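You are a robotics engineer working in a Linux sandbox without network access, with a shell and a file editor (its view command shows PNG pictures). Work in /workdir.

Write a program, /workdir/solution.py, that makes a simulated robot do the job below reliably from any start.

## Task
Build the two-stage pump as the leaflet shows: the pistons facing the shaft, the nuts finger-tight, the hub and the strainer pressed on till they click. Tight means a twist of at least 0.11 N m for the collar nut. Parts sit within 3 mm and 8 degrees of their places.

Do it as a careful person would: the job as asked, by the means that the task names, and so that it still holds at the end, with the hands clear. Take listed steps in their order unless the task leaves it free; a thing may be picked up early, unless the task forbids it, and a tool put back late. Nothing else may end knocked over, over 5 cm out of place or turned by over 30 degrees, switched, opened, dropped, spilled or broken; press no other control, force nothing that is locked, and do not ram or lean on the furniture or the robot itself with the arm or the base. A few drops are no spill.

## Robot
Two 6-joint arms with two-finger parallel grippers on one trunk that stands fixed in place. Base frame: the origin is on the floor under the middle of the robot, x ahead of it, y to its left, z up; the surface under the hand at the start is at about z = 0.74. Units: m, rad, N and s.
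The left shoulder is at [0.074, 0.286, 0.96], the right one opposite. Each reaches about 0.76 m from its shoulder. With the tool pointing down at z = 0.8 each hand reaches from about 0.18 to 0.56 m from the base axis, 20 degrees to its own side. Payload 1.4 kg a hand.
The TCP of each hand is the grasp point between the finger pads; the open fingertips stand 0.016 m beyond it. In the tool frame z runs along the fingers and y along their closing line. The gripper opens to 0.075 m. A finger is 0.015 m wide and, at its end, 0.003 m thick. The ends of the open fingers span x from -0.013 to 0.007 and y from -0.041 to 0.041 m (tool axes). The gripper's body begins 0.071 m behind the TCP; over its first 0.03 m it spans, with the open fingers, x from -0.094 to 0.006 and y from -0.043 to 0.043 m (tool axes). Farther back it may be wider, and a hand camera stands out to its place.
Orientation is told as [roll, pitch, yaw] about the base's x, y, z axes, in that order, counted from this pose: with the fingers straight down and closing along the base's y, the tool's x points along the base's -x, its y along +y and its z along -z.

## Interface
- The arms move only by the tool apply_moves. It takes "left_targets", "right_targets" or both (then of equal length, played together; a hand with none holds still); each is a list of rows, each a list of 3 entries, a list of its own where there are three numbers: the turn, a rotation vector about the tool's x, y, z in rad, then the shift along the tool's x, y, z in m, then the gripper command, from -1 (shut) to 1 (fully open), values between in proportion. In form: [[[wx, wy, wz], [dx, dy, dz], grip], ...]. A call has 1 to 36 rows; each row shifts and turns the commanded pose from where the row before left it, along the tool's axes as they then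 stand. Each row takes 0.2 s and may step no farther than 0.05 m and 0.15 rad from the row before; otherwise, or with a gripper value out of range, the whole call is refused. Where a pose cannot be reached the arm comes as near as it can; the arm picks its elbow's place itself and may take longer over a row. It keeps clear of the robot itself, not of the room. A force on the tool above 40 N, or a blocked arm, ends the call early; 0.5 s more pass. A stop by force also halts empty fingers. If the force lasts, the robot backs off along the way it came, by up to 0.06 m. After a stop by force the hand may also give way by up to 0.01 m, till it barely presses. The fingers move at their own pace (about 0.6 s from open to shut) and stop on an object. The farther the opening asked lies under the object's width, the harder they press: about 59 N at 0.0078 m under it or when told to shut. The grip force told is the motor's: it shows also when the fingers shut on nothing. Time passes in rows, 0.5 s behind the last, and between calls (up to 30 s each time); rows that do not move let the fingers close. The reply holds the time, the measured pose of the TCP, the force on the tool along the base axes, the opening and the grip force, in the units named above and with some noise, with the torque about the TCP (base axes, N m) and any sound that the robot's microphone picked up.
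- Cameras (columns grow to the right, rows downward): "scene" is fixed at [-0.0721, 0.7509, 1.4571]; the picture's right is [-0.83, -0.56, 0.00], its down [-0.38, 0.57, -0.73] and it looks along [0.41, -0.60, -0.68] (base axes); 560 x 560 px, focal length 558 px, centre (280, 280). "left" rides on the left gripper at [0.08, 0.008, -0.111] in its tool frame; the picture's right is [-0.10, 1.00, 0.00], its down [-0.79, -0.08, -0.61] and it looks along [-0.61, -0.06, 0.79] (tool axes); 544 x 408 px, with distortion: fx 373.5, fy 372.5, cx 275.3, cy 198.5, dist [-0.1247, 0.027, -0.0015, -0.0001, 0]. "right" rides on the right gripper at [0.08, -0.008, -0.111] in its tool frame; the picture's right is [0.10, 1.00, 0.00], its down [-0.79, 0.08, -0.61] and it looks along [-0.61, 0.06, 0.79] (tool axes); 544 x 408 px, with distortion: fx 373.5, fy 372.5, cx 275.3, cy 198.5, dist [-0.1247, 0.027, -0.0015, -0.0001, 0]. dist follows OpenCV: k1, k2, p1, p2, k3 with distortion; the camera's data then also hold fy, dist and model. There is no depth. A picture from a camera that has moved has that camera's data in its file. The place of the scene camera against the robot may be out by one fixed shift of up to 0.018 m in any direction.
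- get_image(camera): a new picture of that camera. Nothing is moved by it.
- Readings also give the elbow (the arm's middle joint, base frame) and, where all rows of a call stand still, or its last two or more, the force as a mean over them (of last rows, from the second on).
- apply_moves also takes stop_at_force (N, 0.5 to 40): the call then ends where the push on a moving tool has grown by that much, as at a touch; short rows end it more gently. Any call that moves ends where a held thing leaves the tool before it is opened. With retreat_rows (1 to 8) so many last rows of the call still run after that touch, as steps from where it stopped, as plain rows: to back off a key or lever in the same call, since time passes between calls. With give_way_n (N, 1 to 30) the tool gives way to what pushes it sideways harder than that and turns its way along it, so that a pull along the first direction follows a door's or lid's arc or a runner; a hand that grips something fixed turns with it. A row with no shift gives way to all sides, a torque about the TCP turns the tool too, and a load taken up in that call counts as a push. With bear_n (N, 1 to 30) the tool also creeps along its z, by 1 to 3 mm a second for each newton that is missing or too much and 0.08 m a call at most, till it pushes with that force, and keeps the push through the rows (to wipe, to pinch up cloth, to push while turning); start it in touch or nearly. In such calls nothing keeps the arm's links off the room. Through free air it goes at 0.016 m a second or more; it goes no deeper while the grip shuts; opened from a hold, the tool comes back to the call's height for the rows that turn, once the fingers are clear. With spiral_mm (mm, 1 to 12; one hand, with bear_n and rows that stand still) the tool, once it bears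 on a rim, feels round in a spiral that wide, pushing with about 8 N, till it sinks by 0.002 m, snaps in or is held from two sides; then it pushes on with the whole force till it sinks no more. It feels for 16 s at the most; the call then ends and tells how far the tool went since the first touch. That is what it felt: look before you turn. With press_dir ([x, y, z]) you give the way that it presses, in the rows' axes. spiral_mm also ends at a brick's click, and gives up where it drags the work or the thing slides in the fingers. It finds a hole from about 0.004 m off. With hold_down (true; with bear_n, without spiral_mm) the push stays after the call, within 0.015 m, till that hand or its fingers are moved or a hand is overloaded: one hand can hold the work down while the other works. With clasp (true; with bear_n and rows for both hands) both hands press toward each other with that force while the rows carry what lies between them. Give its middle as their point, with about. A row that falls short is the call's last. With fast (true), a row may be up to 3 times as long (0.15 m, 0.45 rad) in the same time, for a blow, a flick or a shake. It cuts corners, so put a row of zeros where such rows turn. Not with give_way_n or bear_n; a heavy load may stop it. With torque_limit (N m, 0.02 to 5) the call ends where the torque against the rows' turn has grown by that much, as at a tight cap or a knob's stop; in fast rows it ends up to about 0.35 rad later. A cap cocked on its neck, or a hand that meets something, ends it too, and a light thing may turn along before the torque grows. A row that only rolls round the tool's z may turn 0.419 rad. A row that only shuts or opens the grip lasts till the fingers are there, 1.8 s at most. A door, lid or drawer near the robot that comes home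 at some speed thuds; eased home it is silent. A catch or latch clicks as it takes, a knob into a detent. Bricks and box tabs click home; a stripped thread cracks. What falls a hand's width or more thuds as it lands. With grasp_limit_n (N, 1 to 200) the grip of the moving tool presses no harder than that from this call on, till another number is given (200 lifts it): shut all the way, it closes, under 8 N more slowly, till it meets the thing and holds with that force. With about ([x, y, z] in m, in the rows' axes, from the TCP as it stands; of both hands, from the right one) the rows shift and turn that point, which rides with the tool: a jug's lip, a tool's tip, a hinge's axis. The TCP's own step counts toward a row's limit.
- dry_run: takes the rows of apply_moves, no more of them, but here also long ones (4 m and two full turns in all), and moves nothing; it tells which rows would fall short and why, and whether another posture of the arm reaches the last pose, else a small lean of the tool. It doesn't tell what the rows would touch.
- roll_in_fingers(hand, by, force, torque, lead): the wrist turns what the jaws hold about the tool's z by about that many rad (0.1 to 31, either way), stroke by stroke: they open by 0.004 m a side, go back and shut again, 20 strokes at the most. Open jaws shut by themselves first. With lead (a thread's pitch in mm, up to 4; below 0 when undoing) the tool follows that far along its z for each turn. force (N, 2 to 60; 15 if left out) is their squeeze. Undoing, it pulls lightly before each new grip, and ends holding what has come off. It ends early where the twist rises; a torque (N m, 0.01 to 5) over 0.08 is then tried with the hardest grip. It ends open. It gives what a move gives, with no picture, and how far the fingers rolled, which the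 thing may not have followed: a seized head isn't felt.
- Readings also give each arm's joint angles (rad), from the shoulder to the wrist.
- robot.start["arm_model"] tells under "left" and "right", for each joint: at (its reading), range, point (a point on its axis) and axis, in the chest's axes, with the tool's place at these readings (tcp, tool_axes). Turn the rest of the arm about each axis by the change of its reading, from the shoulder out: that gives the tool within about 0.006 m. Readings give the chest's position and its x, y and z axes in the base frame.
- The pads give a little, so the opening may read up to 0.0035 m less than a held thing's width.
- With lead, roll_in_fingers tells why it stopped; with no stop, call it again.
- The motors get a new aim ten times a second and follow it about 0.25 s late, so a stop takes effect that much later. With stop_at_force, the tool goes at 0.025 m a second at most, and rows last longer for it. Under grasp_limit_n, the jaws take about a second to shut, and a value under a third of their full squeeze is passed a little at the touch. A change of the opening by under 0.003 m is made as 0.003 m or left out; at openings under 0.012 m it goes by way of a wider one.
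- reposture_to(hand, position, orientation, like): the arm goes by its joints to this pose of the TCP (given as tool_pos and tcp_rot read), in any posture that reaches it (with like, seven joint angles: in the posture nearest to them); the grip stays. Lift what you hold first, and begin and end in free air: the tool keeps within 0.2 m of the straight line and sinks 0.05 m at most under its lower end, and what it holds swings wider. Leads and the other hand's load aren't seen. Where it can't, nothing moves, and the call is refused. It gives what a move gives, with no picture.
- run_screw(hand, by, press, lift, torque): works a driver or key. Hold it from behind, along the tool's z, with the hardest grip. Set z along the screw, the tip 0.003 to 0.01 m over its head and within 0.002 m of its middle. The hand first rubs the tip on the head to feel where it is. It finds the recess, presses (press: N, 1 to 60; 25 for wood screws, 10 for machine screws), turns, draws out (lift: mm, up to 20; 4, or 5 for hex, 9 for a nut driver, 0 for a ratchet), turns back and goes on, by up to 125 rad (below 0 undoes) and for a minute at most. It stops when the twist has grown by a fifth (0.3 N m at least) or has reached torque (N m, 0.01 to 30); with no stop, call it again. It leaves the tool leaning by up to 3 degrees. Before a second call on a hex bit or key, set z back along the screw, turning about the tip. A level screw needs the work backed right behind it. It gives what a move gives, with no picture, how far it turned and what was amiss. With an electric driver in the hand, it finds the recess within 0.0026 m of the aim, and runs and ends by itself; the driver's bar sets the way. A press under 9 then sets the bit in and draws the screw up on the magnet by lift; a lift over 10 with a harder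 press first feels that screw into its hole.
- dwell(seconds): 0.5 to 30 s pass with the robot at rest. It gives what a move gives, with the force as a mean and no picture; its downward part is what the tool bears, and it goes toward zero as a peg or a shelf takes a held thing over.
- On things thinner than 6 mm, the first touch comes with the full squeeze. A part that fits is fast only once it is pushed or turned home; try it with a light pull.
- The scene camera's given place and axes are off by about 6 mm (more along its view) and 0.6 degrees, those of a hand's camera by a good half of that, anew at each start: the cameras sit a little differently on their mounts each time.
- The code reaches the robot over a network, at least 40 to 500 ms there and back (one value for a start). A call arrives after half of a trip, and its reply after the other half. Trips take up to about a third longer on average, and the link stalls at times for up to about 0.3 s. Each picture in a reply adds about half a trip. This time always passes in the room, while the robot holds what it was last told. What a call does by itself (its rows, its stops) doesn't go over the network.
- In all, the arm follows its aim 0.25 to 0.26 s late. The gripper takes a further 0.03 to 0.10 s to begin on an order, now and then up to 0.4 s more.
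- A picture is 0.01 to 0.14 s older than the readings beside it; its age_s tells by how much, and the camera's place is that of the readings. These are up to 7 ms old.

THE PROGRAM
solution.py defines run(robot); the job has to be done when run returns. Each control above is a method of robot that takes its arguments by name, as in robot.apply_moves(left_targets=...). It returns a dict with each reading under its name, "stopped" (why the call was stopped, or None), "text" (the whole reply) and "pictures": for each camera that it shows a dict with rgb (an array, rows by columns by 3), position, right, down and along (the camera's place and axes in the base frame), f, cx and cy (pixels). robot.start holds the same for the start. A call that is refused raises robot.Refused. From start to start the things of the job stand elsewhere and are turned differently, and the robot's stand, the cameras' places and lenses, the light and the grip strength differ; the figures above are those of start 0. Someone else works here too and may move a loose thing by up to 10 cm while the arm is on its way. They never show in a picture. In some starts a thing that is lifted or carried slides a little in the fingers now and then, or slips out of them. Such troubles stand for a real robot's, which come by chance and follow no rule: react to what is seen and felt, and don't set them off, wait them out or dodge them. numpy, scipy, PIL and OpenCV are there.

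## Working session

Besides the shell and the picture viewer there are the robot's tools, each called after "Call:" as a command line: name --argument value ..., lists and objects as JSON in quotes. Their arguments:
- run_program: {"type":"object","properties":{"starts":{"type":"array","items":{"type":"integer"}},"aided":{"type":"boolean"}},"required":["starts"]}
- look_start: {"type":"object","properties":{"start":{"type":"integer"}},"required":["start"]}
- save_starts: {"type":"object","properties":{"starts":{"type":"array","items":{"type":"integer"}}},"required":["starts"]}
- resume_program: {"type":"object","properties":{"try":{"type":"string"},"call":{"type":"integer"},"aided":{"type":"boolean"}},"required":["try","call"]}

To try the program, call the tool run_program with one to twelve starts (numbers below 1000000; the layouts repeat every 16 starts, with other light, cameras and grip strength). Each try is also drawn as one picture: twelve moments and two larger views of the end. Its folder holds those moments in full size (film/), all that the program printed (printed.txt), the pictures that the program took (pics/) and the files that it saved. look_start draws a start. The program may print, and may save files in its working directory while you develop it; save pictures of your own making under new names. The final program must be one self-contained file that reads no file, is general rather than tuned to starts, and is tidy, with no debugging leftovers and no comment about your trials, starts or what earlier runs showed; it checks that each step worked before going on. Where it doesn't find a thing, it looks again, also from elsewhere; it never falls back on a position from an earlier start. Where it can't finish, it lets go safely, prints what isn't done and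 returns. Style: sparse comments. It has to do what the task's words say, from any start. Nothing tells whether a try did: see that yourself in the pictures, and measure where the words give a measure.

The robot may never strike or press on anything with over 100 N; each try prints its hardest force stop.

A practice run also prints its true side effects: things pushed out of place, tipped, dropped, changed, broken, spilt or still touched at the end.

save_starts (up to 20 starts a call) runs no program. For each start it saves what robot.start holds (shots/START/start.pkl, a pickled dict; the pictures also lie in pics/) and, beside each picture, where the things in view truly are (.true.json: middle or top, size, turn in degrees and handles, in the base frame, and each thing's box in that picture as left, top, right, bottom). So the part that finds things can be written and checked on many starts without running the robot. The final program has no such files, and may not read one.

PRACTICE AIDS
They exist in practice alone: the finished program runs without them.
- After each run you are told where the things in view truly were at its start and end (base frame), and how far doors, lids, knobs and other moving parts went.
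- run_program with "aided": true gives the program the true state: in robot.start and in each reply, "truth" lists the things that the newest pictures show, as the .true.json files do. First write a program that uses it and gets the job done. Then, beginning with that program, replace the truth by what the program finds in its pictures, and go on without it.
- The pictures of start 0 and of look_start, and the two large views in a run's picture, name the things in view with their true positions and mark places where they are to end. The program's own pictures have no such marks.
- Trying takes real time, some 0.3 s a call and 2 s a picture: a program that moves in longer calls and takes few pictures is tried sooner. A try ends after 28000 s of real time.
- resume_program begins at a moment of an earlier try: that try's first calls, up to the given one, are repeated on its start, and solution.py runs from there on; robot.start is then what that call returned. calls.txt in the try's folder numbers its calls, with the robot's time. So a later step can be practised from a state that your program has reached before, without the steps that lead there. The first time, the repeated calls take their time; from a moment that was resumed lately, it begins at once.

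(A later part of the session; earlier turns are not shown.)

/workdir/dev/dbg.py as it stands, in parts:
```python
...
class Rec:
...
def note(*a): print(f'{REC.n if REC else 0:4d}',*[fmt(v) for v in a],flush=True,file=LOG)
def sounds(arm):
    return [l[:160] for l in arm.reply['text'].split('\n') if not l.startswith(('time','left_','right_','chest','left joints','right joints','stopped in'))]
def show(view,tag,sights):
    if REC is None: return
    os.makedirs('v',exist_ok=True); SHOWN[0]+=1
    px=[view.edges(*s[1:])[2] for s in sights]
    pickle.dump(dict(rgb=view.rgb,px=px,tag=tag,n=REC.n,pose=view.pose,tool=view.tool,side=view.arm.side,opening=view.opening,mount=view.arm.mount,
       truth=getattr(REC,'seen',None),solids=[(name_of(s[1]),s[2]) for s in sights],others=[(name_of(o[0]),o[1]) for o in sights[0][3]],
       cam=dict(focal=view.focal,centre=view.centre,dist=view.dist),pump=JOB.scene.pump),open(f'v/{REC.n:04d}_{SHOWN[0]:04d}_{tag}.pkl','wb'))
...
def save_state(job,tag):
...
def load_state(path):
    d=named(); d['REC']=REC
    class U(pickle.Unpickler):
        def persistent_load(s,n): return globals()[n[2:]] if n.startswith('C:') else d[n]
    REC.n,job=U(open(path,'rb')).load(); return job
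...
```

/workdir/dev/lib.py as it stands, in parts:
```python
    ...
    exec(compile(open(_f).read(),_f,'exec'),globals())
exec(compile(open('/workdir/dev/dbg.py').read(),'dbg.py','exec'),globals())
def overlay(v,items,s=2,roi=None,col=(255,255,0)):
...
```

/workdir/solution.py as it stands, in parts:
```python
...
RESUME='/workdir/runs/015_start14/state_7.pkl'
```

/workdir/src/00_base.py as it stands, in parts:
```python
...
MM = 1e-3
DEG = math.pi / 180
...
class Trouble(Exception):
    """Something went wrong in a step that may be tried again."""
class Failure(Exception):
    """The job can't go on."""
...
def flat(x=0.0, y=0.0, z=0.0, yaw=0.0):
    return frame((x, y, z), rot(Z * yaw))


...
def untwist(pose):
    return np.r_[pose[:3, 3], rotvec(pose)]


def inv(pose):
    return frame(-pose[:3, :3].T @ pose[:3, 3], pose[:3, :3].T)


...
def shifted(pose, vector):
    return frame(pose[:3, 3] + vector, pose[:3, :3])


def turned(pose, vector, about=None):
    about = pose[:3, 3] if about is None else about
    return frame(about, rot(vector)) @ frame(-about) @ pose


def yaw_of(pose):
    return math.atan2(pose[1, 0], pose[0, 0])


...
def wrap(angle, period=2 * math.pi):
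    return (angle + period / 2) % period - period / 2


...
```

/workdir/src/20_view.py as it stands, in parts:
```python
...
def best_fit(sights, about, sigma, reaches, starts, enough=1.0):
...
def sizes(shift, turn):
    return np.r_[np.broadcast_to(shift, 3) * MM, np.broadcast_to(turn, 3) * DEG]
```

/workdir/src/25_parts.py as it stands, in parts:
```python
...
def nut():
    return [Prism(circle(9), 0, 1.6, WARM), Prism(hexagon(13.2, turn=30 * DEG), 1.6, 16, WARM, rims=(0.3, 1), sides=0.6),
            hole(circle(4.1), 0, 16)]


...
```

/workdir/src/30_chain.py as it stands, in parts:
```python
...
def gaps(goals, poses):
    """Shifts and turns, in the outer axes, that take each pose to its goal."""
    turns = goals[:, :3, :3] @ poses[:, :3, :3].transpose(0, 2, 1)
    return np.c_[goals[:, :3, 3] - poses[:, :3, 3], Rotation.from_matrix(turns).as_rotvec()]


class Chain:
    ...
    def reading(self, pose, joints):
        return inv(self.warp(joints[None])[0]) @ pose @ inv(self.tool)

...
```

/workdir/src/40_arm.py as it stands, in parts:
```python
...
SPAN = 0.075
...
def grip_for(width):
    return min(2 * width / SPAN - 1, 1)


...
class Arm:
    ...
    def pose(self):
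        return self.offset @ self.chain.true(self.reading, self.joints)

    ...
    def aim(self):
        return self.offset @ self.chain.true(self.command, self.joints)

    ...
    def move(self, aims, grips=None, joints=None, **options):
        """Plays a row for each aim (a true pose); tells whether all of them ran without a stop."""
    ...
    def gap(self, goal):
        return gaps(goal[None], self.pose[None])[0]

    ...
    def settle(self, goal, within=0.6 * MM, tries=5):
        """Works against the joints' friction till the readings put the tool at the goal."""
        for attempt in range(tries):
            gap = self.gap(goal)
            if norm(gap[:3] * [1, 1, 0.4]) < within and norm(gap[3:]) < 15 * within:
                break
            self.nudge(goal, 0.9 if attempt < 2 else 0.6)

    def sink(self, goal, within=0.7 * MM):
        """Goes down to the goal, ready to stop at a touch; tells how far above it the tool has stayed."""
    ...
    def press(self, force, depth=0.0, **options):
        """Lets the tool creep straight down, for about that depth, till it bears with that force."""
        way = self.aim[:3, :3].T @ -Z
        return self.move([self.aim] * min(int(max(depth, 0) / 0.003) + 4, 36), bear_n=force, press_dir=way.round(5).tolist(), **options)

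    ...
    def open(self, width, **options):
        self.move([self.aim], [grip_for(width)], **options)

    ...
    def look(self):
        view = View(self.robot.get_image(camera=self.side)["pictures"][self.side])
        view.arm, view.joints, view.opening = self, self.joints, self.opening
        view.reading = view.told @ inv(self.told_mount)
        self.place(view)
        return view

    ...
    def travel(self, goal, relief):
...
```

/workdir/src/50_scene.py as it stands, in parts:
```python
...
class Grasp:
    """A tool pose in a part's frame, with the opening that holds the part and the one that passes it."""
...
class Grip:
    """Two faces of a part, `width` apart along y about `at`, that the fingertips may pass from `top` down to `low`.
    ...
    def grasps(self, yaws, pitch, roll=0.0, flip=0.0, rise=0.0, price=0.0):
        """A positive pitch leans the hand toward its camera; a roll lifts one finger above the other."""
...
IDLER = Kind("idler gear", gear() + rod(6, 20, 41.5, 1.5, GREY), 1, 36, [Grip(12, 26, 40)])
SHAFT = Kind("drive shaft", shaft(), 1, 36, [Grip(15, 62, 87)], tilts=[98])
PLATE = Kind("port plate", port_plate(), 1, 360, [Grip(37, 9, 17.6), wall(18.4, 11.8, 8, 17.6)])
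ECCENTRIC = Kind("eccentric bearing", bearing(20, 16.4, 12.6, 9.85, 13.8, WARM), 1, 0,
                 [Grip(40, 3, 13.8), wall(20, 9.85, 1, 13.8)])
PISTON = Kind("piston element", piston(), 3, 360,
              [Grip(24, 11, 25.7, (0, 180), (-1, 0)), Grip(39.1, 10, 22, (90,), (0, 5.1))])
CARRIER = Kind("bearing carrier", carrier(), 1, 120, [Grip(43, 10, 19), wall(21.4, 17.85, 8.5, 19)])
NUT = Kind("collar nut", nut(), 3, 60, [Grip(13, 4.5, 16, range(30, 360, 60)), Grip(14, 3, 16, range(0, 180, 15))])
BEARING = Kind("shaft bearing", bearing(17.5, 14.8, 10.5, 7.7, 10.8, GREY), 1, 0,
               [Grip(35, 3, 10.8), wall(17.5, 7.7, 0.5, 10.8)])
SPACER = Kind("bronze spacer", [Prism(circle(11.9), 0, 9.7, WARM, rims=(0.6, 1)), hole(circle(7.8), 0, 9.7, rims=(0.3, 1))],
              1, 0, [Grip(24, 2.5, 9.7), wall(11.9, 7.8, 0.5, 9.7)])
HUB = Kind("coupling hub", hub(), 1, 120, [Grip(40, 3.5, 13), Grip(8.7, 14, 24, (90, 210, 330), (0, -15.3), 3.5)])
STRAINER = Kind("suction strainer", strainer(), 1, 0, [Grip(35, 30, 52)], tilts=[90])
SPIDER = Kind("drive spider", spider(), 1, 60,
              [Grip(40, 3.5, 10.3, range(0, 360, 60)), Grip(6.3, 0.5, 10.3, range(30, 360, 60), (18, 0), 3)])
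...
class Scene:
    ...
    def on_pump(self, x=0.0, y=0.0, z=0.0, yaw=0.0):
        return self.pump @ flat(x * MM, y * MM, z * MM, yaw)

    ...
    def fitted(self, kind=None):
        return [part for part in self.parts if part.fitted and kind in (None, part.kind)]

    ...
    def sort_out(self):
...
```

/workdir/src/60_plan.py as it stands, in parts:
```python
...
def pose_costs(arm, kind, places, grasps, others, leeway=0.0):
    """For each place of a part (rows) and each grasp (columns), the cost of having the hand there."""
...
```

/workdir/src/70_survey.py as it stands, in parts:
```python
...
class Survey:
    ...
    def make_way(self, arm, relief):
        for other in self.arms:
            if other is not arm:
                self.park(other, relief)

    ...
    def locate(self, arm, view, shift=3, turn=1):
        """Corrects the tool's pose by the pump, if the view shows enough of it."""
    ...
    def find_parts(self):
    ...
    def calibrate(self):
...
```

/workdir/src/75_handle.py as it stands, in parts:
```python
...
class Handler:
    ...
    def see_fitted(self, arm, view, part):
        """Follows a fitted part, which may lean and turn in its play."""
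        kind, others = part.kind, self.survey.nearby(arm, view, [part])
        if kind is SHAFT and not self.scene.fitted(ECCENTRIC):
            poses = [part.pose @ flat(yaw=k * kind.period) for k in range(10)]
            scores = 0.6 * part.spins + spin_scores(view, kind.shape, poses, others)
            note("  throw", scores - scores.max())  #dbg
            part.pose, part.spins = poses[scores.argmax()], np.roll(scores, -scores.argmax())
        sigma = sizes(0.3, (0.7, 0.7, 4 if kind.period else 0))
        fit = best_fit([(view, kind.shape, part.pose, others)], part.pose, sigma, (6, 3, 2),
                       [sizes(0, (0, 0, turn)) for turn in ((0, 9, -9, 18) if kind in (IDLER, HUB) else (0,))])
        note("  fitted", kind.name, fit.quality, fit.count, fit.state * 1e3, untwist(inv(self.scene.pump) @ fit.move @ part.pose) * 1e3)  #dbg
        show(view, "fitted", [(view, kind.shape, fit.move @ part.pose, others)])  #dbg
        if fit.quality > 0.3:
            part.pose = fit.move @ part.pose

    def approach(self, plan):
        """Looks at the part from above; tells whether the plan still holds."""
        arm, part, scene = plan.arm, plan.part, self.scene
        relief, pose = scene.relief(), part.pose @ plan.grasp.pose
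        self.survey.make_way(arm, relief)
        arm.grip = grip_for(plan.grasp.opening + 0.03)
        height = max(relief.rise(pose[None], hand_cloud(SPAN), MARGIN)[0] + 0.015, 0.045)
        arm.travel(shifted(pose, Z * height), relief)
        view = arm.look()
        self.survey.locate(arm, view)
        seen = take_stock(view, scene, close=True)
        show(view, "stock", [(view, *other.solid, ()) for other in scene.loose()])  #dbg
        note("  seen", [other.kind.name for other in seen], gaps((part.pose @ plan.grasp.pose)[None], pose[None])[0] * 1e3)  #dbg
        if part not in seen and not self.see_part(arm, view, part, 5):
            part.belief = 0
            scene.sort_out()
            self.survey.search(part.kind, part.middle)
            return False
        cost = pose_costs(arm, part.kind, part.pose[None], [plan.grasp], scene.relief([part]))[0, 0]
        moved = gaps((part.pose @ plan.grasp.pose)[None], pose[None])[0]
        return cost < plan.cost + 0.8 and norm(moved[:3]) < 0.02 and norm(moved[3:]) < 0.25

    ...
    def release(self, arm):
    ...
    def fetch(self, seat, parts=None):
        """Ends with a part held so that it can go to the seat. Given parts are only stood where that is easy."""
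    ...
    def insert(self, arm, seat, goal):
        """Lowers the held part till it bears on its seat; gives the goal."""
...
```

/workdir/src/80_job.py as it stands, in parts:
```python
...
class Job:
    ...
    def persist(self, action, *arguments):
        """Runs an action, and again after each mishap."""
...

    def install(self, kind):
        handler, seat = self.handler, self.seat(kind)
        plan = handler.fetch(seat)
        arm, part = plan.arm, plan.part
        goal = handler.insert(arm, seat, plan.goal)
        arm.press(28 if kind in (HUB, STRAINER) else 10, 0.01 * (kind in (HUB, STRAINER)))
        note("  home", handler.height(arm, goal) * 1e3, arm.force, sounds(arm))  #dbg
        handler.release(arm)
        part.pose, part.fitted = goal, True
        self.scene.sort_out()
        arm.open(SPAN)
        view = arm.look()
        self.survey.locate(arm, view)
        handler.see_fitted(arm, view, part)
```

```bash
cd /workdir; tail -n +14 runs/017*/log.txt | grep -v "pump" | cut -c1-250; grep -v lead runs/017*/mycalls.txt | grep -E "fast|torque" | cut -c1-150
```

```text
 411   held 0.517 78 [-0.071 -0.014 0.026 0.106 -0.367 0.828] wide 0.53 [-0.2 -0.0 0.2 0.3 -5.2 0.5]
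 411   align [-0.9 0.3 0.1 -1.0 4.6 0.0]
 417   held 0.542 77.7 [0.090 -0.038 -0.064 0.048 -0.880 0.041] wide 0.549 [0.3 -0.1 -0.3 0.0 -7.5 -0.0]
 417   align [0.5 1.1 1.0 5.1 -0.7 0.8]
 422   held 0.538 77.7 [0.025 0.001 -0.060 0.026 -0.185 -1.380] wide 0.541 [0.2 -0.0 -0.2 0.0 -2.1 -3.7]
 422   align [0.5 0.1 -0.3 -2.3 -2.5 1.7]
 423   press 6.13 [0.3 0.9 -5.6 -1.0 0.1 3.7] [-1.1 1.2 5.4] 
 424 first [-3.6 -4.5 -1.8 4.8 11.5 1042.1] F [1.2 -2.8 6.4] T 0 0.06 0.02 op 12 51.1 t 805 
 424 h 6.39
 430    nut 0.578 [0.3 -0.5 7.5 0.0 0.0 -20.2] ([0.4, 0.147, 0.841], 120.0, 0)
 431 fast0 [-0.4 -1.8 1.3 -1.4 -5.0 -5.7] F [0.7 0.8 2.3] T 0.03 -0.08 0.04 op 12.7 9 t 815 
 432    nut 0.518 [0.2 -0.4 7.2 0.0 0.0 32.9] ([0.4, 0.147, 0.84], 0.0, 0)
 433 fast1 [0.5 -0.7 1.7 -1.1 -7.7 -4.2] F [2.2 -1.0 0.9] T 0.03 0 0.08 op 12.7 10.4 t 819 
 434    nut 0.528 [0.2 -0.4 6.7 0.0 0.0 16.8] ([0.4, 0.147, 0.84], -120.0, 0)
 435 fast2 [0.3 -0.5 1.4 -2.5 -8.4 -6.3] F [2.4 -0.9 0.3] T 0.01 0.01 0.07 op 14 19 t 825 
 436    nut 0.583 [0.2 -0.4 6.0 0.0 0.0 642.9] ([0.4, 0.147, 0.839], 35.0, 0)
 437 fast3 [0.3 -1.2 1.3 0.1 -1.8 -4.8] F [2.0 -0.1 -0.1] T -0.02 -0.05 -0.01 op 14 19.1 t 832 
 438    nut 0.575 [0.2 -0.4 5.4 0.0 -0.0 653.3] ([0.4, 0.147, 0.839], -144.0, 0)
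 439 fast4 [0.0 -1.9 2.2 -8.4 -8.4 -6.9] F [1.100 -0.600 0.800] T 0.02 -0.06 0.05 op 13.8 14 t 839 
 440    nut 0.582 [0.2 -0.4 4.6 0.0 0.0 290.3] ([0.4, 0.147, 0.838], 15.0, 0)
 441 fast5 [0.1 -2.0 2.1 -8.4 -2.0 -4.3] F [0.800 0.500 0.000] T 0.05 0.03 0.02 op 14 19.2 t 846 
 442    nut 0.584 [0.2 -0.4 3.8 0.0 0.0 542.3] ([0.4, 0.147, 0.837], 150.0, 0)
 443 fast6 [-0.2 -1.8 2.2 -12.4 -5.1 -9.1] F [1.400 -0.700 -0.200] T 0.04 0.03 0.02 op 13 7.9 t 854 
 444    nut 0.519 [0.2 -0.4 3.1 0.0 0.0 19.1] ([0.4, 0.147, 0.836], -59.0, 0)
 445 fast7 [0.2 -1.8 3.1 -3.1 -8.1 -8.4] F [3.2 -0.1 0.0] T -0.01 -0.09 0.04 op 14 19.4 t 861 
 446    nut 0.604 [0.2 -0.3 2.5 0.0 0.0 474.0] ([0.4, 0.147, 0.836], 86.0, 0)
 447 fast8 [-0.0 -2.5 3.5 -6.1 -9.6 -6.8] F [1.200 0.100 -0.600] T 0.03 -0.15 0.05 op 14 19.7 t 868 
 448    nut 0.589 [0.2 -0.3 1.7 0.0 0.0 407.2] ([0.4, 0.147, 0.835], -98.0, 0)
 449 fast9 [0.0 -1.6 3.6 -0.8 -4.0 -15.9] F [0.400 -0.300 -0.300] T -0.05 -0.07 0.12 op 13.8 12.6 t 875 
 450    nut 0.552 [0.2 -0.3 1.1 0.0 0.0 262.9] ([0.4, 0.147, 0.834], 73.0, 0)
 453 shut [0.4 -0.0 3.2 5.2 -3.6 7.0] F [-2.2 0.7 0.4] T -0.08 -0.02 0.03 op 13.8 14.8 t 882 
 454 slow 0.10 [-0.6 -1.7 2.6 3.7 3.2 2093.8] F [-1.100 0.900 -0.100] T -0.02 -0.06 0.1 op 13.2 12.7 t 890 
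 455    nut 0.576 [0.2 -0.4 1.1 0.0 0.0 195.7] ([0.4, 0.147, 0.834], 71.0, 0)
 458 shut [1.2 0.9 2.4 5.5 -2.5 6.5] F [-2.0 0.6 0.3] T -0.06 0.01 0.04 op 13.5 11.2 t 897 
 459 slow 0.10 [-0.4 -1.6 1.6 -4.4 9.4 2098.5] F [3.3 -1.7 1.8] T 0.02 0.02 0.13 op 13.2 13.9 t 904 
 460    nut 0.584 [0.2 -0.4 1.0 0.0 0.0 204.7] ([0.4, 0.147, 0.834], 70.0, 0)
 463 shut [1.5 1.7 2.4 6.7 -1.1 5.5] F [-0.100 -0.300 0.300] T -0.03 0 0.05 op 13.5 11.4 t 912 
 464 slow 0.10 [-0.6 -0.2 1.4 1.0 6.8 2090.0] F [2.3 -1.4 1.9] T -0.02 -0.01 0.14 op 13.2 12.6 t 919 
 465    nut 0.554 [0.2 -0.3 1.1 0.0 0.0 191.5] ([0.4, 0.147, 0.834], 69.0, 0)
 468 shut [1.4 0.9 1.3 2.0 -2.9 2.5] F [0.400 -1.400 0.100] T -0.05 0.01 0.03 op 13.5 11.9 t 927 
 469 slow 0.10 [-0.3 -1.3 0.8 -6.6 1.7 2096.0] F [0.500 1.200 0.400] T 0.02 0 0.11 op 13.2 11.5 t 934 
 470    nut 0.657 [0.2 -0.3 1.0 0.0 0.0 177.4] ([0.4, 0.147, 0.834], 68.0, 0)
 473 shut [3.2 2.0 0.7 7.8 -2.8 7.3] F [-1.200 -0.400 0.000] T -0.01 -0.02 0.02 op 13.5 10.8 t 942 
 474 slow 0.10 [8.7 -11.1 -0.9 -26.6 -51.5 1416.7] F [0.800 0.300 0.900] T 0.02 0.01 0 op 11 0 t 948 
 475    nut 0.512 [0.5 -0.2 1.0 0.0 0.0 167.8] ([0.4, 0.147, 0.834], 68.0, 0)
 478 shut [0.4 0.8 0.5 -11.2 10.5 9.3] F [2.2 0.5 -0.5] T -0.01 0.04 -0.05 op 13.8 51.2 t 954 
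 479 slow 0.15 [0.4 0.2 0.8 -12.6 6.1 67.8] F [2.0 0.4 0.6] T -0.15 0.07 -0.06 op 13.8 51.1 t 955 
 480    nut 0.726 [0.1 0.1 0.0 0.0 0.0 123.2] ([0.4, 0.147, 0.834], 65.0, 0)
 482 shut [0.7 0.5 0.6 -5.3 5.8 -6.0] F [1.100 0.000 -0.600] T -0.04 0.01 -0.09 op 13.8 51 t 958 
 483 slow 0.15 [0.7 0.3 0.5 -7.8 6.1 37.7] F [0.000 1.100 -0.200] T -0.3 -0.02 -0.07 op 13.8 51.2 t 959 
 484    nut 0.73 [0.1 0.1 0.0 0.0 0.0 63.7] ([0.4, 0.147, 0.834], 62.0, 0)
 486 shut [0.8 0.8 0.1 -9.0 4.5 -10.3] F [-0.700 -0.300 -0.400] T -0.09 -0.01 -0.03 op 13.8 51.5 t 963 
 487 slow 0.25 [1.0 0.8 0.2 -11.3 3.5 93.2] F [-0.9 1.6 -0.5] T -0.2 0.05 -0.07 op 13.8 51.1 t 964 
 488    nut 0.722 [0.2 0.1 0.1 0.0 0.0 -23.9] ([0.4, 0.147, 0.834], 57.0, 0)
 490 shut [0.9 0.5 0.2 -8.6 4.6 -6.8] F [0.700 1.100 0.400] T -0.09 0.03 -0.05 op 13.8 51.4 t 967 
 491 slow 0.25 [0.9 0.4 0.2 -9.8 3.3 39.0] F [1.300 1.300 1.500] T -0.16 -0.02 -0.1 op 13.8 51 t 968 
 492    nut 0.708 [0.2 0.1 0.1 0.0 0.0 -68.1] ([0.4, 0.147, 0.834], 54.0, 0)
 494 shut [0.8 0.6 0.4 -10.2 4.0 -11.0] F [0.400 0.500 0.300] T -0.07 0.01 -0.04 op 13.8 51 t 971 
 495 slow 0.40 [-0.3 0.7 0.6 -9.8 0.2 731.1] F [0.400 0.800 0.400] T 0.02 0.14 0.02 op 12 50.8 t 975 
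 496    nut 0.658 [0.5 -0.2 0.7 0.0 0.0 -220.0] ([0.4, 0.147, 0.834], 45.0, 0)
 498    nut 0.651 [0.6 -0.2 0.6 0.0 0.0 784.7] ([0.4, 0.147, 0.834], 45.0, 0)
 500    nut 0.601 [0.4 -0.2 0.7 0.0 0.0 781.3] ([0.4, 0.147, 0.834], 45.0, 0)
431 apply_moves left rows 12 {'fast': True, 'torque_limit': 0.12} cpu 0.25 wall 2.89 sim 4.0 | [0.3985, 0.1445, 0.8561] [0.7, 0.8, 2.3] [0.03, -0.08, 
433 apply_moves left rows 12 {'fast': True, 'torque_limit': 0.12} cpu 0.22 wall 3.32 sim 4.2 | [0.3981, 0.1439, 0.8556] [2.2, -1.0, 0.9] [0.03, 0.0, 0
435 apply_moves left rows 24 {'fast': True, 'torque_limit': 0.12} cpu 0.29 wall 4.09 sim 6.2 | [0.3981, 0.1432, 0.8557] [2.4, -0.9, 0.3] [0.01, 0.01, 
437 apply_moves left rows 24 {'fast': True, 'torque_limit': 0.12} cpu 0.36 wall 4.95 sim 6.7 | [0.3979, 0.1436, 0.8552] [2.0, -0.1, -0.1] [-0.02, -0.0
439 apply_moves left rows 24 {'fast': True, 'torque_limit': 0.12} cpu 0.21 wall 4.64 sim 7.0 | [0.398, 0.1441, 0.8537] [1.1, -0.6, 0.8] [0.02, -0.06, 
441 apply_moves left rows 24 {'fast': True, 'torque_limit': 0.12} cpu 0.22 wall 6.90 sim 7.1 | [0.3978, 0.1441, 0.8529] [0.8, 0.5, 0.0] [0.05, 0.03, 0
443 apply_moves left rows 24 {'fast': True, 'torque_limit': 0.12} cpu 0.24 wall 6.69 sim 7.5 | [0.398, 0.1433, 0.852] [1.4, -0.7, -0.2] [0.04, 0.03, 0
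445 apply_moves left rows 24 {'fast': True, 'torque_limit': 0.12} cpu 0.29 wall 13.13 sim 7.2 | [0.3979, 0.1437, 0.8504] [3.2, -0.1, 0.0] [-0.01, -0.0
447 apply_moves left rows 24 {'fast': True, 'torque_limit': 0.12} cpu 0.34 wall 11.55 sim 7.1 | [0.3981, 0.1445, 0.8496] [1.2, 0.1, -0.6] [0.03, -0.15
449 apply_moves left rows 24 {'fast': True, 'torque_limit': 0.12} cpu 0.29 wall 9.77 sim 7.1 | [0.398, 0.1434, 0.8486] [0.4, -0.3, -0.3] [-0.05, -0.07
454 apply_moves left rows 27 {'torque_limit': 0.1} cpu 0.01 wall 15.86 sim 7.7 | [0.3977, 0.1421, 0.8492] [-1.1, 0.9, -0.1] [-0.02, -0.06, 0.1] op 0.0
459 apply_moves left rows 27 {'torque_limit': 0.1} cpu 0.01 wall 16.71 sim 7.7 | [0.3978, 0.1426, 0.8496] [3.3, -1.7, 1.8] [0.02, 0.02, 0.13] op 0.013
464 apply_moves left rows 27 {'torque_limit': 0.1} cpu 0.01 wall 17.09 sim 7.8 | [0.3979, 0.1416, 0.85] [2.3, -1.4, 1.9] [-0.02, -0.01, 0.14] op 0.013
469 apply_moves left rows 27 {'torque_limit': 0.1} cpu 0.01 wall 21.05 sim 7.8 | [0.3972, 0.1418, 0.8506] [0.5, 1.2, 0.4] [0.02, 0.0, 0.11] op 0.0132 
474 apply_moves left rows 27 {'torque_limit': 0.1} cpu 0.01 wall 13.79 sim 6.4 | [0.3881, 0.1525, 0.8519] [0.8, 0.3, 0.9] [0.02, 0.01, 0.0] op 0.011 |
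479 apply_moves left rows 22 {'torque_limit': 0.15} cpu 0.01 wall 3.27 sim 1.3 | [0.3971, 0.1415, 0.8504] [2.0, 0.4, 0.6] [-0.15, 0.07, -0.06] op 0.01
483 apply_moves left rows 21 {'torque_limit': 0.15} cpu 0.01 wall 2.88 sim 1.2 | [0.3971, 0.1417, 0.8505] [0.0, 1.1, -0.2] [-0.3, -0.02, -0.07] op 0.0
487 apply_moves left rows 21 {'torque_limit': 0.25} cpu 0.01 wall 3.01 sim 1.4 | [0.3969, 0.1417, 0.8504] [-0.9, 1.6, -0.5] [-0.2, 0.05, -0.07] op 0.0
491 apply_moves left rows 20 {'torque_limit': 0.25} cpu 0.01 wall 3.72 sim 1.3 | [0.3969, 0.1418, 0.8505] [1.3, 1.3, 1.5] [-0.16, -0.02, -0.1] op 0.01
495 apply_moves left rows 19 {'torque_limit': 0.4} cpu 0.01 wall 12.75 sim 3.9 | [0.3979, 0.1409, 0.8497] [0.4, 0.8, 0.4] [0.02, 0.14, 0.02] op 0.012 
```

```bash
cd /workdir; grep -A1 -E "^(449|454|473|474|476|477|478|479|483|487|491|495) " runs/017*/mycalls.txt | cut -c1-420; tail -30 runs/017*/calls.txt | cut -c1-200 | head -20
```

```text
449 apply_moves left rows 24 {'fast': True, 'torque_limit': 0.12} cpu 0.29 wall 9.77 sim 7.1 | [0.398, 0.1434, 0.8486] [0.4, -0.3, -0.3] [-0.05, -0.07, 0.12] op 0.0138 |  
      lead [-1.8 -3.0 3.7 -1.0 -4.2 -15.8]
--
454 apply_moves left rows 27 {'torque_limit': 0.1} cpu 0.01 wall 15.86 sim 7.7 | [0.3977, 0.1421, 0.8492] [-1.1, 0.9, -0.1] [-0.02, -0.06, 0.1] op 0.0132 |  
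      lead [-1.3 -1.3 2.6 3.8 -1.9 -17.1]
--
473 apply_moves left rows 1 {} cpu 0.00 wall 1.53 sim 1.2 | [0.3926, 0.14, 0.8515] [-1.2, -0.4, 0.0] [-0.01, -0.02, 0.02] op 0.0135 |  
      lead [1.7 0.5 0.7 7.7 -3.0 7.5]
474 apply_moves left rows 27 {'torque_limit': 0.1} cpu 0.01 wall 13.79 sim 6.4 | [0.3881, 0.1525, 0.8519] [0.8, 0.3, 0.9] [0.02, 0.01, 0.0] op 0.011 | stopped in row 19 (left hand): the held thing left the tool; the commanded pose is now the measured one ['stopped in row 19 (left hand): the held thing left the tool; the commanded pose is now the measured one']
      lead [0.000 0.000 0.000 0.000 0.000 0.000]
--
476 apply_moves left rows 1 {} cpu 0.33 wall 0.89 sim 1.9 | [0.3892, 0.1514, 0.8525] [-1.3, 0.7, 1.0] [0.01, -0.02, 0.03] op 0.022 |  
      lead [-1.1 1.1 -0.6 1.7 2.6 -0.1]
477 apply_moves left rows 8 {} cpu 0.00 wall 3.54 sim 2.3 | [0.3981, 0.1387, 0.851] [-0.1, 0.2, -1.3] [0.02, -0.02, 0.01] op 0.022 |  
      lead [-2.3 1.7 0.3 -1.1 8.0 11.0]
478 apply_moves left rows 1 {} cpu 0.00 wall 2.32 sim 1.2 | [0.397, 0.141, 0.8508] [2.2, 0.5, -0.5] [-0.01, 0.04, -0.05] op 0.0138 |  
      lead [-1.2 -0.5 0.6 -10.6 11.4 9.0]
479 apply_moves left rows 22 {'torque_limit': 0.15} cpu 0.01 wall 3.27 sim 1.3 | [0.3971, 0.1415, 0.8504] [2.0, 0.4, 0.6] [-0.15, 0.07, -0.06] op 0.0138 | stopped in row 3 (left hand): the torque grew by the amount asked; the commanded pose is now the measured one ['stopped in row 3 (left hand): the torque grew by the amount asked; the commanded pose is now the measured one']
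      lead [-1.3 -1.0 0.9 -12.0 7.1 -1.9]
--
483 apply_moves left rows 21 {'torque_limit': 0.15} cpu 0.01 wall 2.88 sim 1.2 | [0.3971, 0.1417, 0.8505] [0.0, 1.1, -0.2] [-0.3, -0.02, -0.07] op 0.0138 | stopped in row 3 (left hand): the torque grew by the amount asked; the commanded pose is now the measured one ['stopped in row 3 (left hand): the torque grew by the amount asked; the commanded pose is now the measured one']
      lead [-1.1 -1.1 0.7 -10.7 7.3 -3.3]
--
487 apply_moves left rows 21 {'torque_limit': 0.25} cpu 0.01 wall 3.01 sim 1.4 | [0.3969, 0.1417, 0.8504] [-0.9, 1.6, -0.5] [-0.2, 0.05, -0.07] op 0.0138 | stopped in row 3 (left hand): the torque grew by the amount asked; the commanded pose is now the measured one ['stopped in row 3 (left hand): the torque grew by the amount asked; the commanded pose is now the measured one']
      lead [-0.7 -0.5 0.3 -10.8 4.4 -4.5]
--
491 apply_moves left rows 20 {'torque_limit': 0.25} cpu 0.01 wall 3.72 sim 1.3 | [0.3969, 0.1418, 0.8505] [1.3, 1.3, 1.5] [-0.16, -0.02, -0.1] op 0.0138 | stopped in row 3 (left hand): the torque grew by the amount asked; the commanded pose is now the measured one ['stopped in row 3 (left hand): the torque grew by the amount asked; the commanded pose is now the measured one']
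      lead [-0.7 -0.8 0.2 -9.9 3.8 -1.9]
--
495 apply_moves left rows 19 {'torque_limit': 0.4} cpu 0.01 wall 12.75 sim 3.9 | [0.3979, 0.1409, 0.8497] [0.4, 0.8, 0.4] [0.02, 0.14, 0.02] op 0.012 | stopped in row 11 (left hand): the torque grew by the amount asked; the commanded pose is now the measured one ['stopped in row 11 (left hand): the torque grew by the amount asked; the commanded pose is now the measured one']
      lead [-1.5 0.2 0.7 -8.6 3.9 -1.0]
471 936.4 s apply_moves
472 940.5 s apply_moves
473 941.7 s apply_moves
474 948.1 s apply_moves
475 948.3 s get_image
476 950.0 s apply_moves
477 952.3 s apply_moves
478 953.5 s apply_moves
479 954.8 s apply_moves
480 955.1 s get_image
481 956.7 s apply_moves
482 957.9 s apply_moves
483 959.1 s apply_moves
484 959.3 s get_image
485 961.4 s apply_moves
486 962.6 s apply_moves
487 964.0 s apply_moves
488 964.3 s get_image
489 965.9 s apply_moves
490 967.1 s apply_moves
```

```bash
cd /workdir; python dev/vv.py 17 450:nut 470:nut 475:nut 480:nut 492:nut 496:nut -r 60 -n 3 -s 3
```

```text
6
```

View /workdir/tmp/v.png

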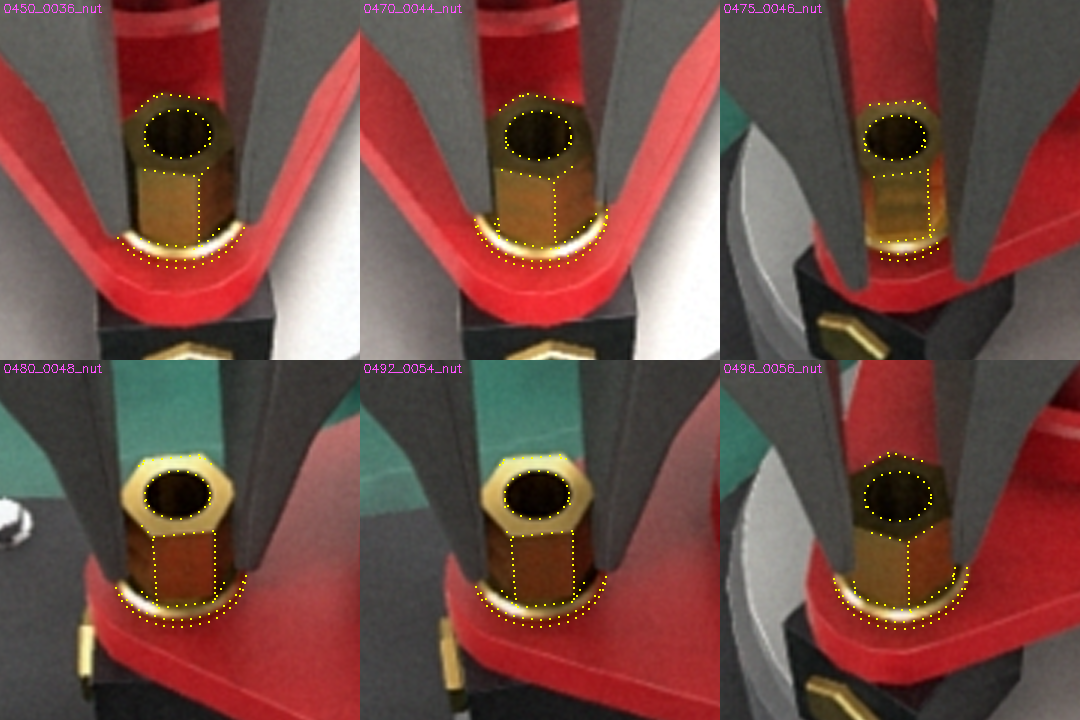

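```bash
cd /workdir
cat > src/77_nuts.py <<'P'
# ---------------------------------------------------------------- running a nut down its stud

THREAD, TIGHT, NOTCH = 1.25 * MM, 0.22, 15 * DEG
STROKES = [Grip(13, 7, 16).grasps([30 * DEG], pitch * DEG)[0] for pitch in (0, 7, 14, 20, 26, 32, 40, -12)]


class Spanner:
    """Turns a nut with the fingers, in strokes about the stud. Angles count clockwise from a stroke's beginning."""

    def __init__(self, handler, nut, level):
        self.handler, self.nut, self.level = handler, nut, level
        others, options = handler.scene.relief([nut]), []
        places = np.array([nut.pose @ flat(yaw=-k * NOTCH) for k in range(24)])
        for arm in handler.arms:
            cost = pose_costs(arm, NUT, places, STROKES, others)
            for notches, price in ((12, 0.0), (8, 0.3), (4, 1.2)):
                worst = np.max([np.roll(cost, -k, 0) for k in range(notches + 1)], 0) + price
                options.append((worst.min(), arm, notches, *np.unravel_index(worst.argmin(), worst.shape)))
        cost, self.arm, notches, first, grasp = min(options, key=lambda option: option[0])
        if cost == np.inf:
            raise Failure("no hand has room to turn the nut")
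        self.sweep, self.grasp, self.yaw = notches * NOTCH, STROKES[grasp], yaw_of(places[first])
        self.angle, self.bias = -first % 4 * NOTCH, np.zeros(3)
        note("spanner", self.arm.side, cost, notches * 15, "pitch", self.grasp.pose[2, 0] / -DEG)  #dbg

    @property
    def height(self):
        return self.nut.pose[2, 3] - self.level

    def tool(self, angle, sunk=0.0):
        x, y, z = self.nut.pose[:3, 3]
        return flat(x, y, max(z - sunk, self.level), self.yaw - angle) @ self.grasp.pose

    def see(self):
        view = self.arm.look()
        self.handler.survey.locate(self.arm, view)
        if not self.handler.see_fitted(self.arm, view, self.nut):
            raise Trouble("the nut isn't seen on its stud")

    def reach(self):
        arm, relief = self.arm, self.handler.scene.relief()
        self.handler.survey.make_way(arm, relief)
        arm.grip = grip_for(self.grasp.opening)
        arm.travel(shifted(self.tool(self.angle), Z * 0.017), relief)
        self.see()
        arm.settle(shifted(self.tool(self.angle), Z * 0.014), MM, 3)
        if arm.sink(self.tool(self.angle), MM) > 3 * MM:
            raise Trouble("the fingers meet something by the nut")
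        self.bias = (arm.aim[:3, 3] - arm.pose[:3, 3]) / 2

    def arc(self, start, end, step, sunk=0.0):
        count = int(abs(end - start) / step) + 1
        return [shifted(self.tool(angle, sunk), self.bias) for angle in np.linspace(start, end, count + 1)[1:]]

    def spin(self, turn):
        """Quick strokes, each with a light push, while the nut is still well above its seat."""
        aims, grips = [self.arm.aim], []
        for stroke in range(max(int(turn / self.sweep), 1)):
            sunk = THREAD * (stroke + 1) * self.sweep / math.tau
            fore, back = self.arc(self.angle, self.sweep, 0.425, sunk + 0.5 * MM), self.arc(self.sweep, 0, 0.425, sunk)
            aims += aims[-1:] + fore + 2 * fore[-1:] + back
            grips += [-1] * (len(fore) + 2) + [grip_for(self.grasp.opening)] * (len(back) + 1)
            self.angle = 0.0
        if not self.arm.move(aims[1:], grips, fast=True):
            raise Trouble("the nut doesn't run freely")
        self.bias += self.arm.gap(self.tool(0, sunk))[:3] / 2

    def pull(self):
        """A slow stroke; tells whether the twist has stopped it early."""
        arm, start = self.arm, self.angle
        arm.move([arm.aim] + (fore := self.arc(start, self.sweep, 0.14)), [-1] * (len(fore) + 1), torque_limit=TIGHT)
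        stopped = "torque" in (arm.reply["stopped"] or "")
        self.angle = self.sweep + wrap(yaw_of(self.tool(self.sweep) @ inv(arm.pose))) * -1
        note("  pull", start / DEG, self.angle / DEG, arm.opening * 1e3, np.array(arm.reply[arm.side + "_wrist_torque"]), arm.force, sounds(arm))  #dbg
        if self.angle > self.sweep - 10 * DEG or not stopped:
            goal = self.angle - 60 * DEG * round(self.angle / (60 * DEG) - 0.2)
            back = self.arc(self.angle, goal, 0.425)
            arm.move([arm.aim] + back, [grip_for(self.grasp.opening)] * (len(back) + 1), fast=True)
            self.bias += arm.gap(self.tool(goal))[:3] / 2
            turn, self.angle = self.angle - start, goal
            return stopped and turn < 10 * DEG
        return self.angle - start < 10 * DEG

    def tighten(self):
        self.reach()
        for _ in range(8):
            if self.height < 2.2 * MM:
                break
            self.spin(min((self.height - 1.6 * MM) / THREAD, 2) * math.tau)
            self.see()
            note("  spun", self.height * 1e3, self.bias * 1e3, self.arm.reply["time_s"])  #dbg
        tight = any(self.pull() for _ in range(int(3 * math.tau / self.sweep) + 3))
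        self.arm.open(self.grasp.opening)
        self.see()
        note("  tight", tight, self.height * 1e3)  #dbg
        if not tight or self.height > 2.2 * MM:
            raise Trouble("the nut isn't tight on the carrier")
P
python - <<'P'
s=open('/workdir/src/75_handle.py').read()
old=s[s.index("        sigma = sizes(0.3, (0.7, 0.7, 4 if kind.period else 0))"):s.index("    def approach")]
new='''        sigma = sizes(0.3, (0.7, 0.7, 4 if kind.period else 0))
        starts = [sizes(0, (0, 0, turn)) for turn in ((0, 9, -9, 18) if kind in (IDLER, HUB) else (0,))]
        if kind is NUT:
            sigma = sizes((0.3, 0.3, 4), (0, 0, 20))
            starts = [sizes((0, 0, drop), (0, 0, turn)) for drop in (0, -2.5) for turn in (0, 20, -20)]
        fit = best_fit([(view, kind.shape, part.pose, others)], part.pose, sigma, (6, 3, 2), starts)
        note("  fitted", kind.name, fit.quality, fit.count, fit.state * 1e3, untwist(inv(self.scene.pump) @ fit.move @ part.pose) * 1e3)  #dbg
        show(view, "fitted", [(view, kind.shape, fit.move @ part.pose, others)])  #dbg
        if fit.quality > 0.3:
            part.pose = fit.move @ part.pose
        return fit.quality > 0.3

'''
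s=s.replace(old,new)
open('/workdir/src/75_handle.py','w').write(s)
s=open('/workdir/src/80_job.py').read()
old=s[s.index("    def install"):]
new='''    def start_thread(self, arm, goal):
        """Turns the nut, still pressed on its stud, as far as the hand easily goes."""
        turns = [-Z * k * NOTCH for k in range(1, 5)]
        cost = pose_costs(arm, NUT, np.array([turned(arm.pose @ arm.hold, turn) for turn in turns]),
                          [Grasp(inv(arm.hold), 0.013, 0.021)], self.scene.relief([arm.load]))[:, 0]
        aims = [turned(arm.aim, turn, goal[:3, 3]) for turn, able in zip(turns, np.cumprod(cost < 6)) if able]
        if aims:
            arm.move(aims, torque_limit=TIGHT)
        return flat(*goal[:2, 3], goal[2, 3] + self.handler.height(arm, goal), yaw_of(arm.pose @ arm.hold))

    def install(self, kind):
        handler, seat = self.handler, self.seat(kind)
        plan = handler.fetch(seat)
        arm, part = plan.arm, plan.part
        goal = handler.insert(arm, seat, plan.goal)
        if kind is NUT:
            goal = self.start_thread(arm, goal)
        else:
            arm.press(28 if kind in (HUB, STRAINER) else 10, 0.01 * (kind in (HUB, STRAINER)))
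        note("  home", handler.height(arm, goal) * 1e3, arm.force, sounds(arm))  #dbg
        handler.release(arm)
        part.pose, part.fitted = goal, True
        self.scene.sort_out()
        if kind is NUT:
            return part
        arm.open(SPAN)
        view = arm.look()
        self.survey.locate(arm, view)
        handler.see_fitted(arm, view, part)
        return part

    def tighten(self, nut):
        Spanner(self.handler, nut, self.scene.on_pump(z=86)[2, 3]).tighten()
'''
s=s.replace(old,new)
open('/workdir/src/80_job.py','w').write(s)
P
cat > dev/a3.py <<'P'
def run(robot):
    global REC,JOB
    REC=Rec(robot)
    if RESUME: JOB=job=load_state(RESUME)
    else:
        JOB=job=Job(REC); job.survey.calibrate(); save_state(job,'cal')
    if job.survey.views:
        job.survey.find_parts(); note([(p.kind.name,round(float(p.belief),1)) for p in job.scene.parts]); save_state(job,'survey')
    order=[IDLER,SHAFT,PLATE,ECCENTRIC,PISTON,PISTON,PISTON,CARRIER,NUT,NUT,NUT,BEARING,SPACER,HUB,STRAINER,SPIDER]
    for i in range(len(job.scene.fitted()),len(order)):
        try:
            part=job.persist(job.install,order[i])
            if order[i] is NUT: job.persist(job.tighten,part)
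        except Failure as f: print('FAIL',f); break
        save_state(job,str(i))
P
./mk dbg a3 -r 15:7
```

```text
015_start14 [' 397 STATE 7 real 1033 s sim 767\n']
2320 lines
```

```bash
cd /workdir; python - <<'P'
s=open('/workdir/src/77_nuts.py').read()
old=s[s.index("    def pull"):s.index("    def tighten")]
new='''    def pull(self):
        """A slow stroke; tells how far it went before the twist stopped it."""
        arm, start = self.arm, self.angle
        fore = [arm.aim] + self.arc(start, self.sweep, 0.14)
        arm.move(fore, [-1] * len(fore), torque_limit=TIGHT)
        self.angle = self.sweep / 2 + yaw_of(self.tool(self.sweep / 2) @ inv(arm.pose))
        note("  pull", start / DEG, self.angle / DEG, arm.opening * 1e3, np.array(arm.reply[arm.side + "_wrist_torque"]), arm.force, arm.reply["stopped"], sounds(arm))  #dbg
        return self.angle - start if "torque" in (arm.reply["stopped"] or "") else np.inf

    def regrip(self):
        start, self.angle = self.angle, wrap(self.angle, 60 * DEG)
        back = [self.arm.aim] + self.arc(start, self.angle, 0.425)
        self.arm.move(back, [grip_for(self.grasp.opening)] * len(back), fast=True)
        self.bias += self.arm.gap(self.tool(self.angle))[:3] / 2

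    def finish(self):
        """Slow strokes till the twist stops two in a row, the second one at once."""
        before = np.inf
        for _ in range(int(3 * math.tau / self.sweep) + 4):
            went = self.pull()
            if before < np.inf and went < 12 * DEG:
                return True
            before = went
            if self.angle > self.sweep - 20 * DEG:
                self.regrip()
        return False

'''
s=s.replace(old,new).replace("any(self.pull() for _ in range(int(3 * math.tau / self.sweep) + 3))","self.finish()\n        dbg_twist(self)  #dbg")
open('/workdir/src/77_nuts.py','w').write(s)
s=open('/workdir/dev/dbg.py').read()
s+='''
def dbg_twist(sp):
    arm=sp.arm
    for lead in (.02,.02):
        arm.move([turned(arm.aim,-Z*lead,sp.nut.pose[:3,3])]*3); note('  twist',np.array(arm.reply[arm.side+'_wrist_torque']),gaps(arm.command[None],arm.reading[None])[0]*1e3,sounds(arm))
'''
open('/workdir/dev/dbg.py','w').write(s)
P
./mk dbg a3 -r 15:7
```

```text
015_start14 [' 397 STATE 7 real 1033 s sim 767\n']
2337 lines
```

Call:
resume_program --try "015_start14" --call 397

```text
start 14: the program ran to its end; ended at 1274 s after 259 calls; force stops 0; side effects: none; picture: runs/018_start14/film.png
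truly, at the start (base frame, m): drive shaft middle [0.227, 0.158, 0.79], turned 148.0 degrees; idler gear middle [0.548, 0.054, 0.761], turned 108.0 degrees; port plate middle [0.286, 0.496, 0.749], turned 122.0 degrees; eccentric bearing middle [0.397, -0.045, 0.747], turned 6.0 degrees; piston element middle [0.461, -0.041, 0.753], turned -49.0 degrees; piston element middle [0.32, -0.213, 0.753], turned -37.0 degrees; piston element middle [0.549, -0.282, 0.753], turned -162.0 degrees; bearing carrier middle [0.502, 0.439, 0.749], turned -40.0 degrees; shaft bearing middle [0.545, 0.093, 0.745], turned 174.0 degrees; bronze spacer middle [0.284, -0.121, 0.745], turned -106.0 degrees; drive spider middle [0.538, -0.023, 0.745], turned -85.0 degrees; collar nut middle [0.352, -0.262, 0.748], turned -139.0 degrees; collar nut middle [0.359, -0.11, 0.748], turned -127.0 degrees; collar nut middle [0.55, -0.142, 0.748], turned 19.0 degrees; coupling hub middle [0.55, 0.253, 0.752], turned -149.0 degrees; suction strainer middle [0.218, 0.028, 0.766], turned -68.0 degrees
truly, at the end (base frame, m): drive shaft middle [0.4, 0.1, 0.811], turned 166.0 degrees; port plate middle [0.401, 0.1, 0.793], turned -90.0 degrees; eccentric bearing middle [0.398, 0.1, 0.809], turned -5.0 degrees; piston element middle [0.4, 0.142, 0.805], turned 90.0 degrees; piston element middle [0.364, 0.079, 0.805], turned -151.0 degrees; bearing carrier middle [0.401, 0.112, 0.828], turned -90.0 degrees; shaft bearing middle [0.545, 0.093, 0.745], turned 174.0 degrees; bronze spacer middle [0.284, -0.121, 0.745], turned -106.0 degrees; drive spider middle [0.538, -0.023, 0.745], turned -85.0 degrees; collar nut middle [0.359, 0.076, 0.834], turned 141.0 degrees; collar nut middle [0.4,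 0.147, 0.834], turned -48.0 degrees; coupling hub middle [0.55, 0.253, 0.752], turned -149.0 degrees; suction strainer middle [0.218, 0.028, 0.766], turned -68.0 degrees; gear board middle [0.39, 0.29, 0.75], turned -90.0 degrees; leaflet middle [0.715, 0.115, 0.873], turned -96.0 degrees
Trying again: the fingers miss the collar nut.
Trying again: the fingers miss the collar nut.
Trying again: the left arm can't reach there.
Trying again: the left arm can't reach there.
Trying again: the left arm can't reach there.
Trying again: the left arm can't reach there.
Trying again: the left arm can't reach there.
Trying again: the left arm can't reach there.
Trying again: the left arm can't reach there.
Trying again: the left arm can't reach there.
Trying again: the left arm can't reach there.
Trying again: no way is found to take the shaft bearing.
Trying again: no way is found to take the shaft bearing.
Trying again: no way is found to take the shaft bearing.
Trying again: no way is found to take the shaft bearing.
Trying again: no way is found to take the shaft bearing.
Trying again: no way is found to take the shaft bearing.
FAIL no way is found to take the shaft bearing
```

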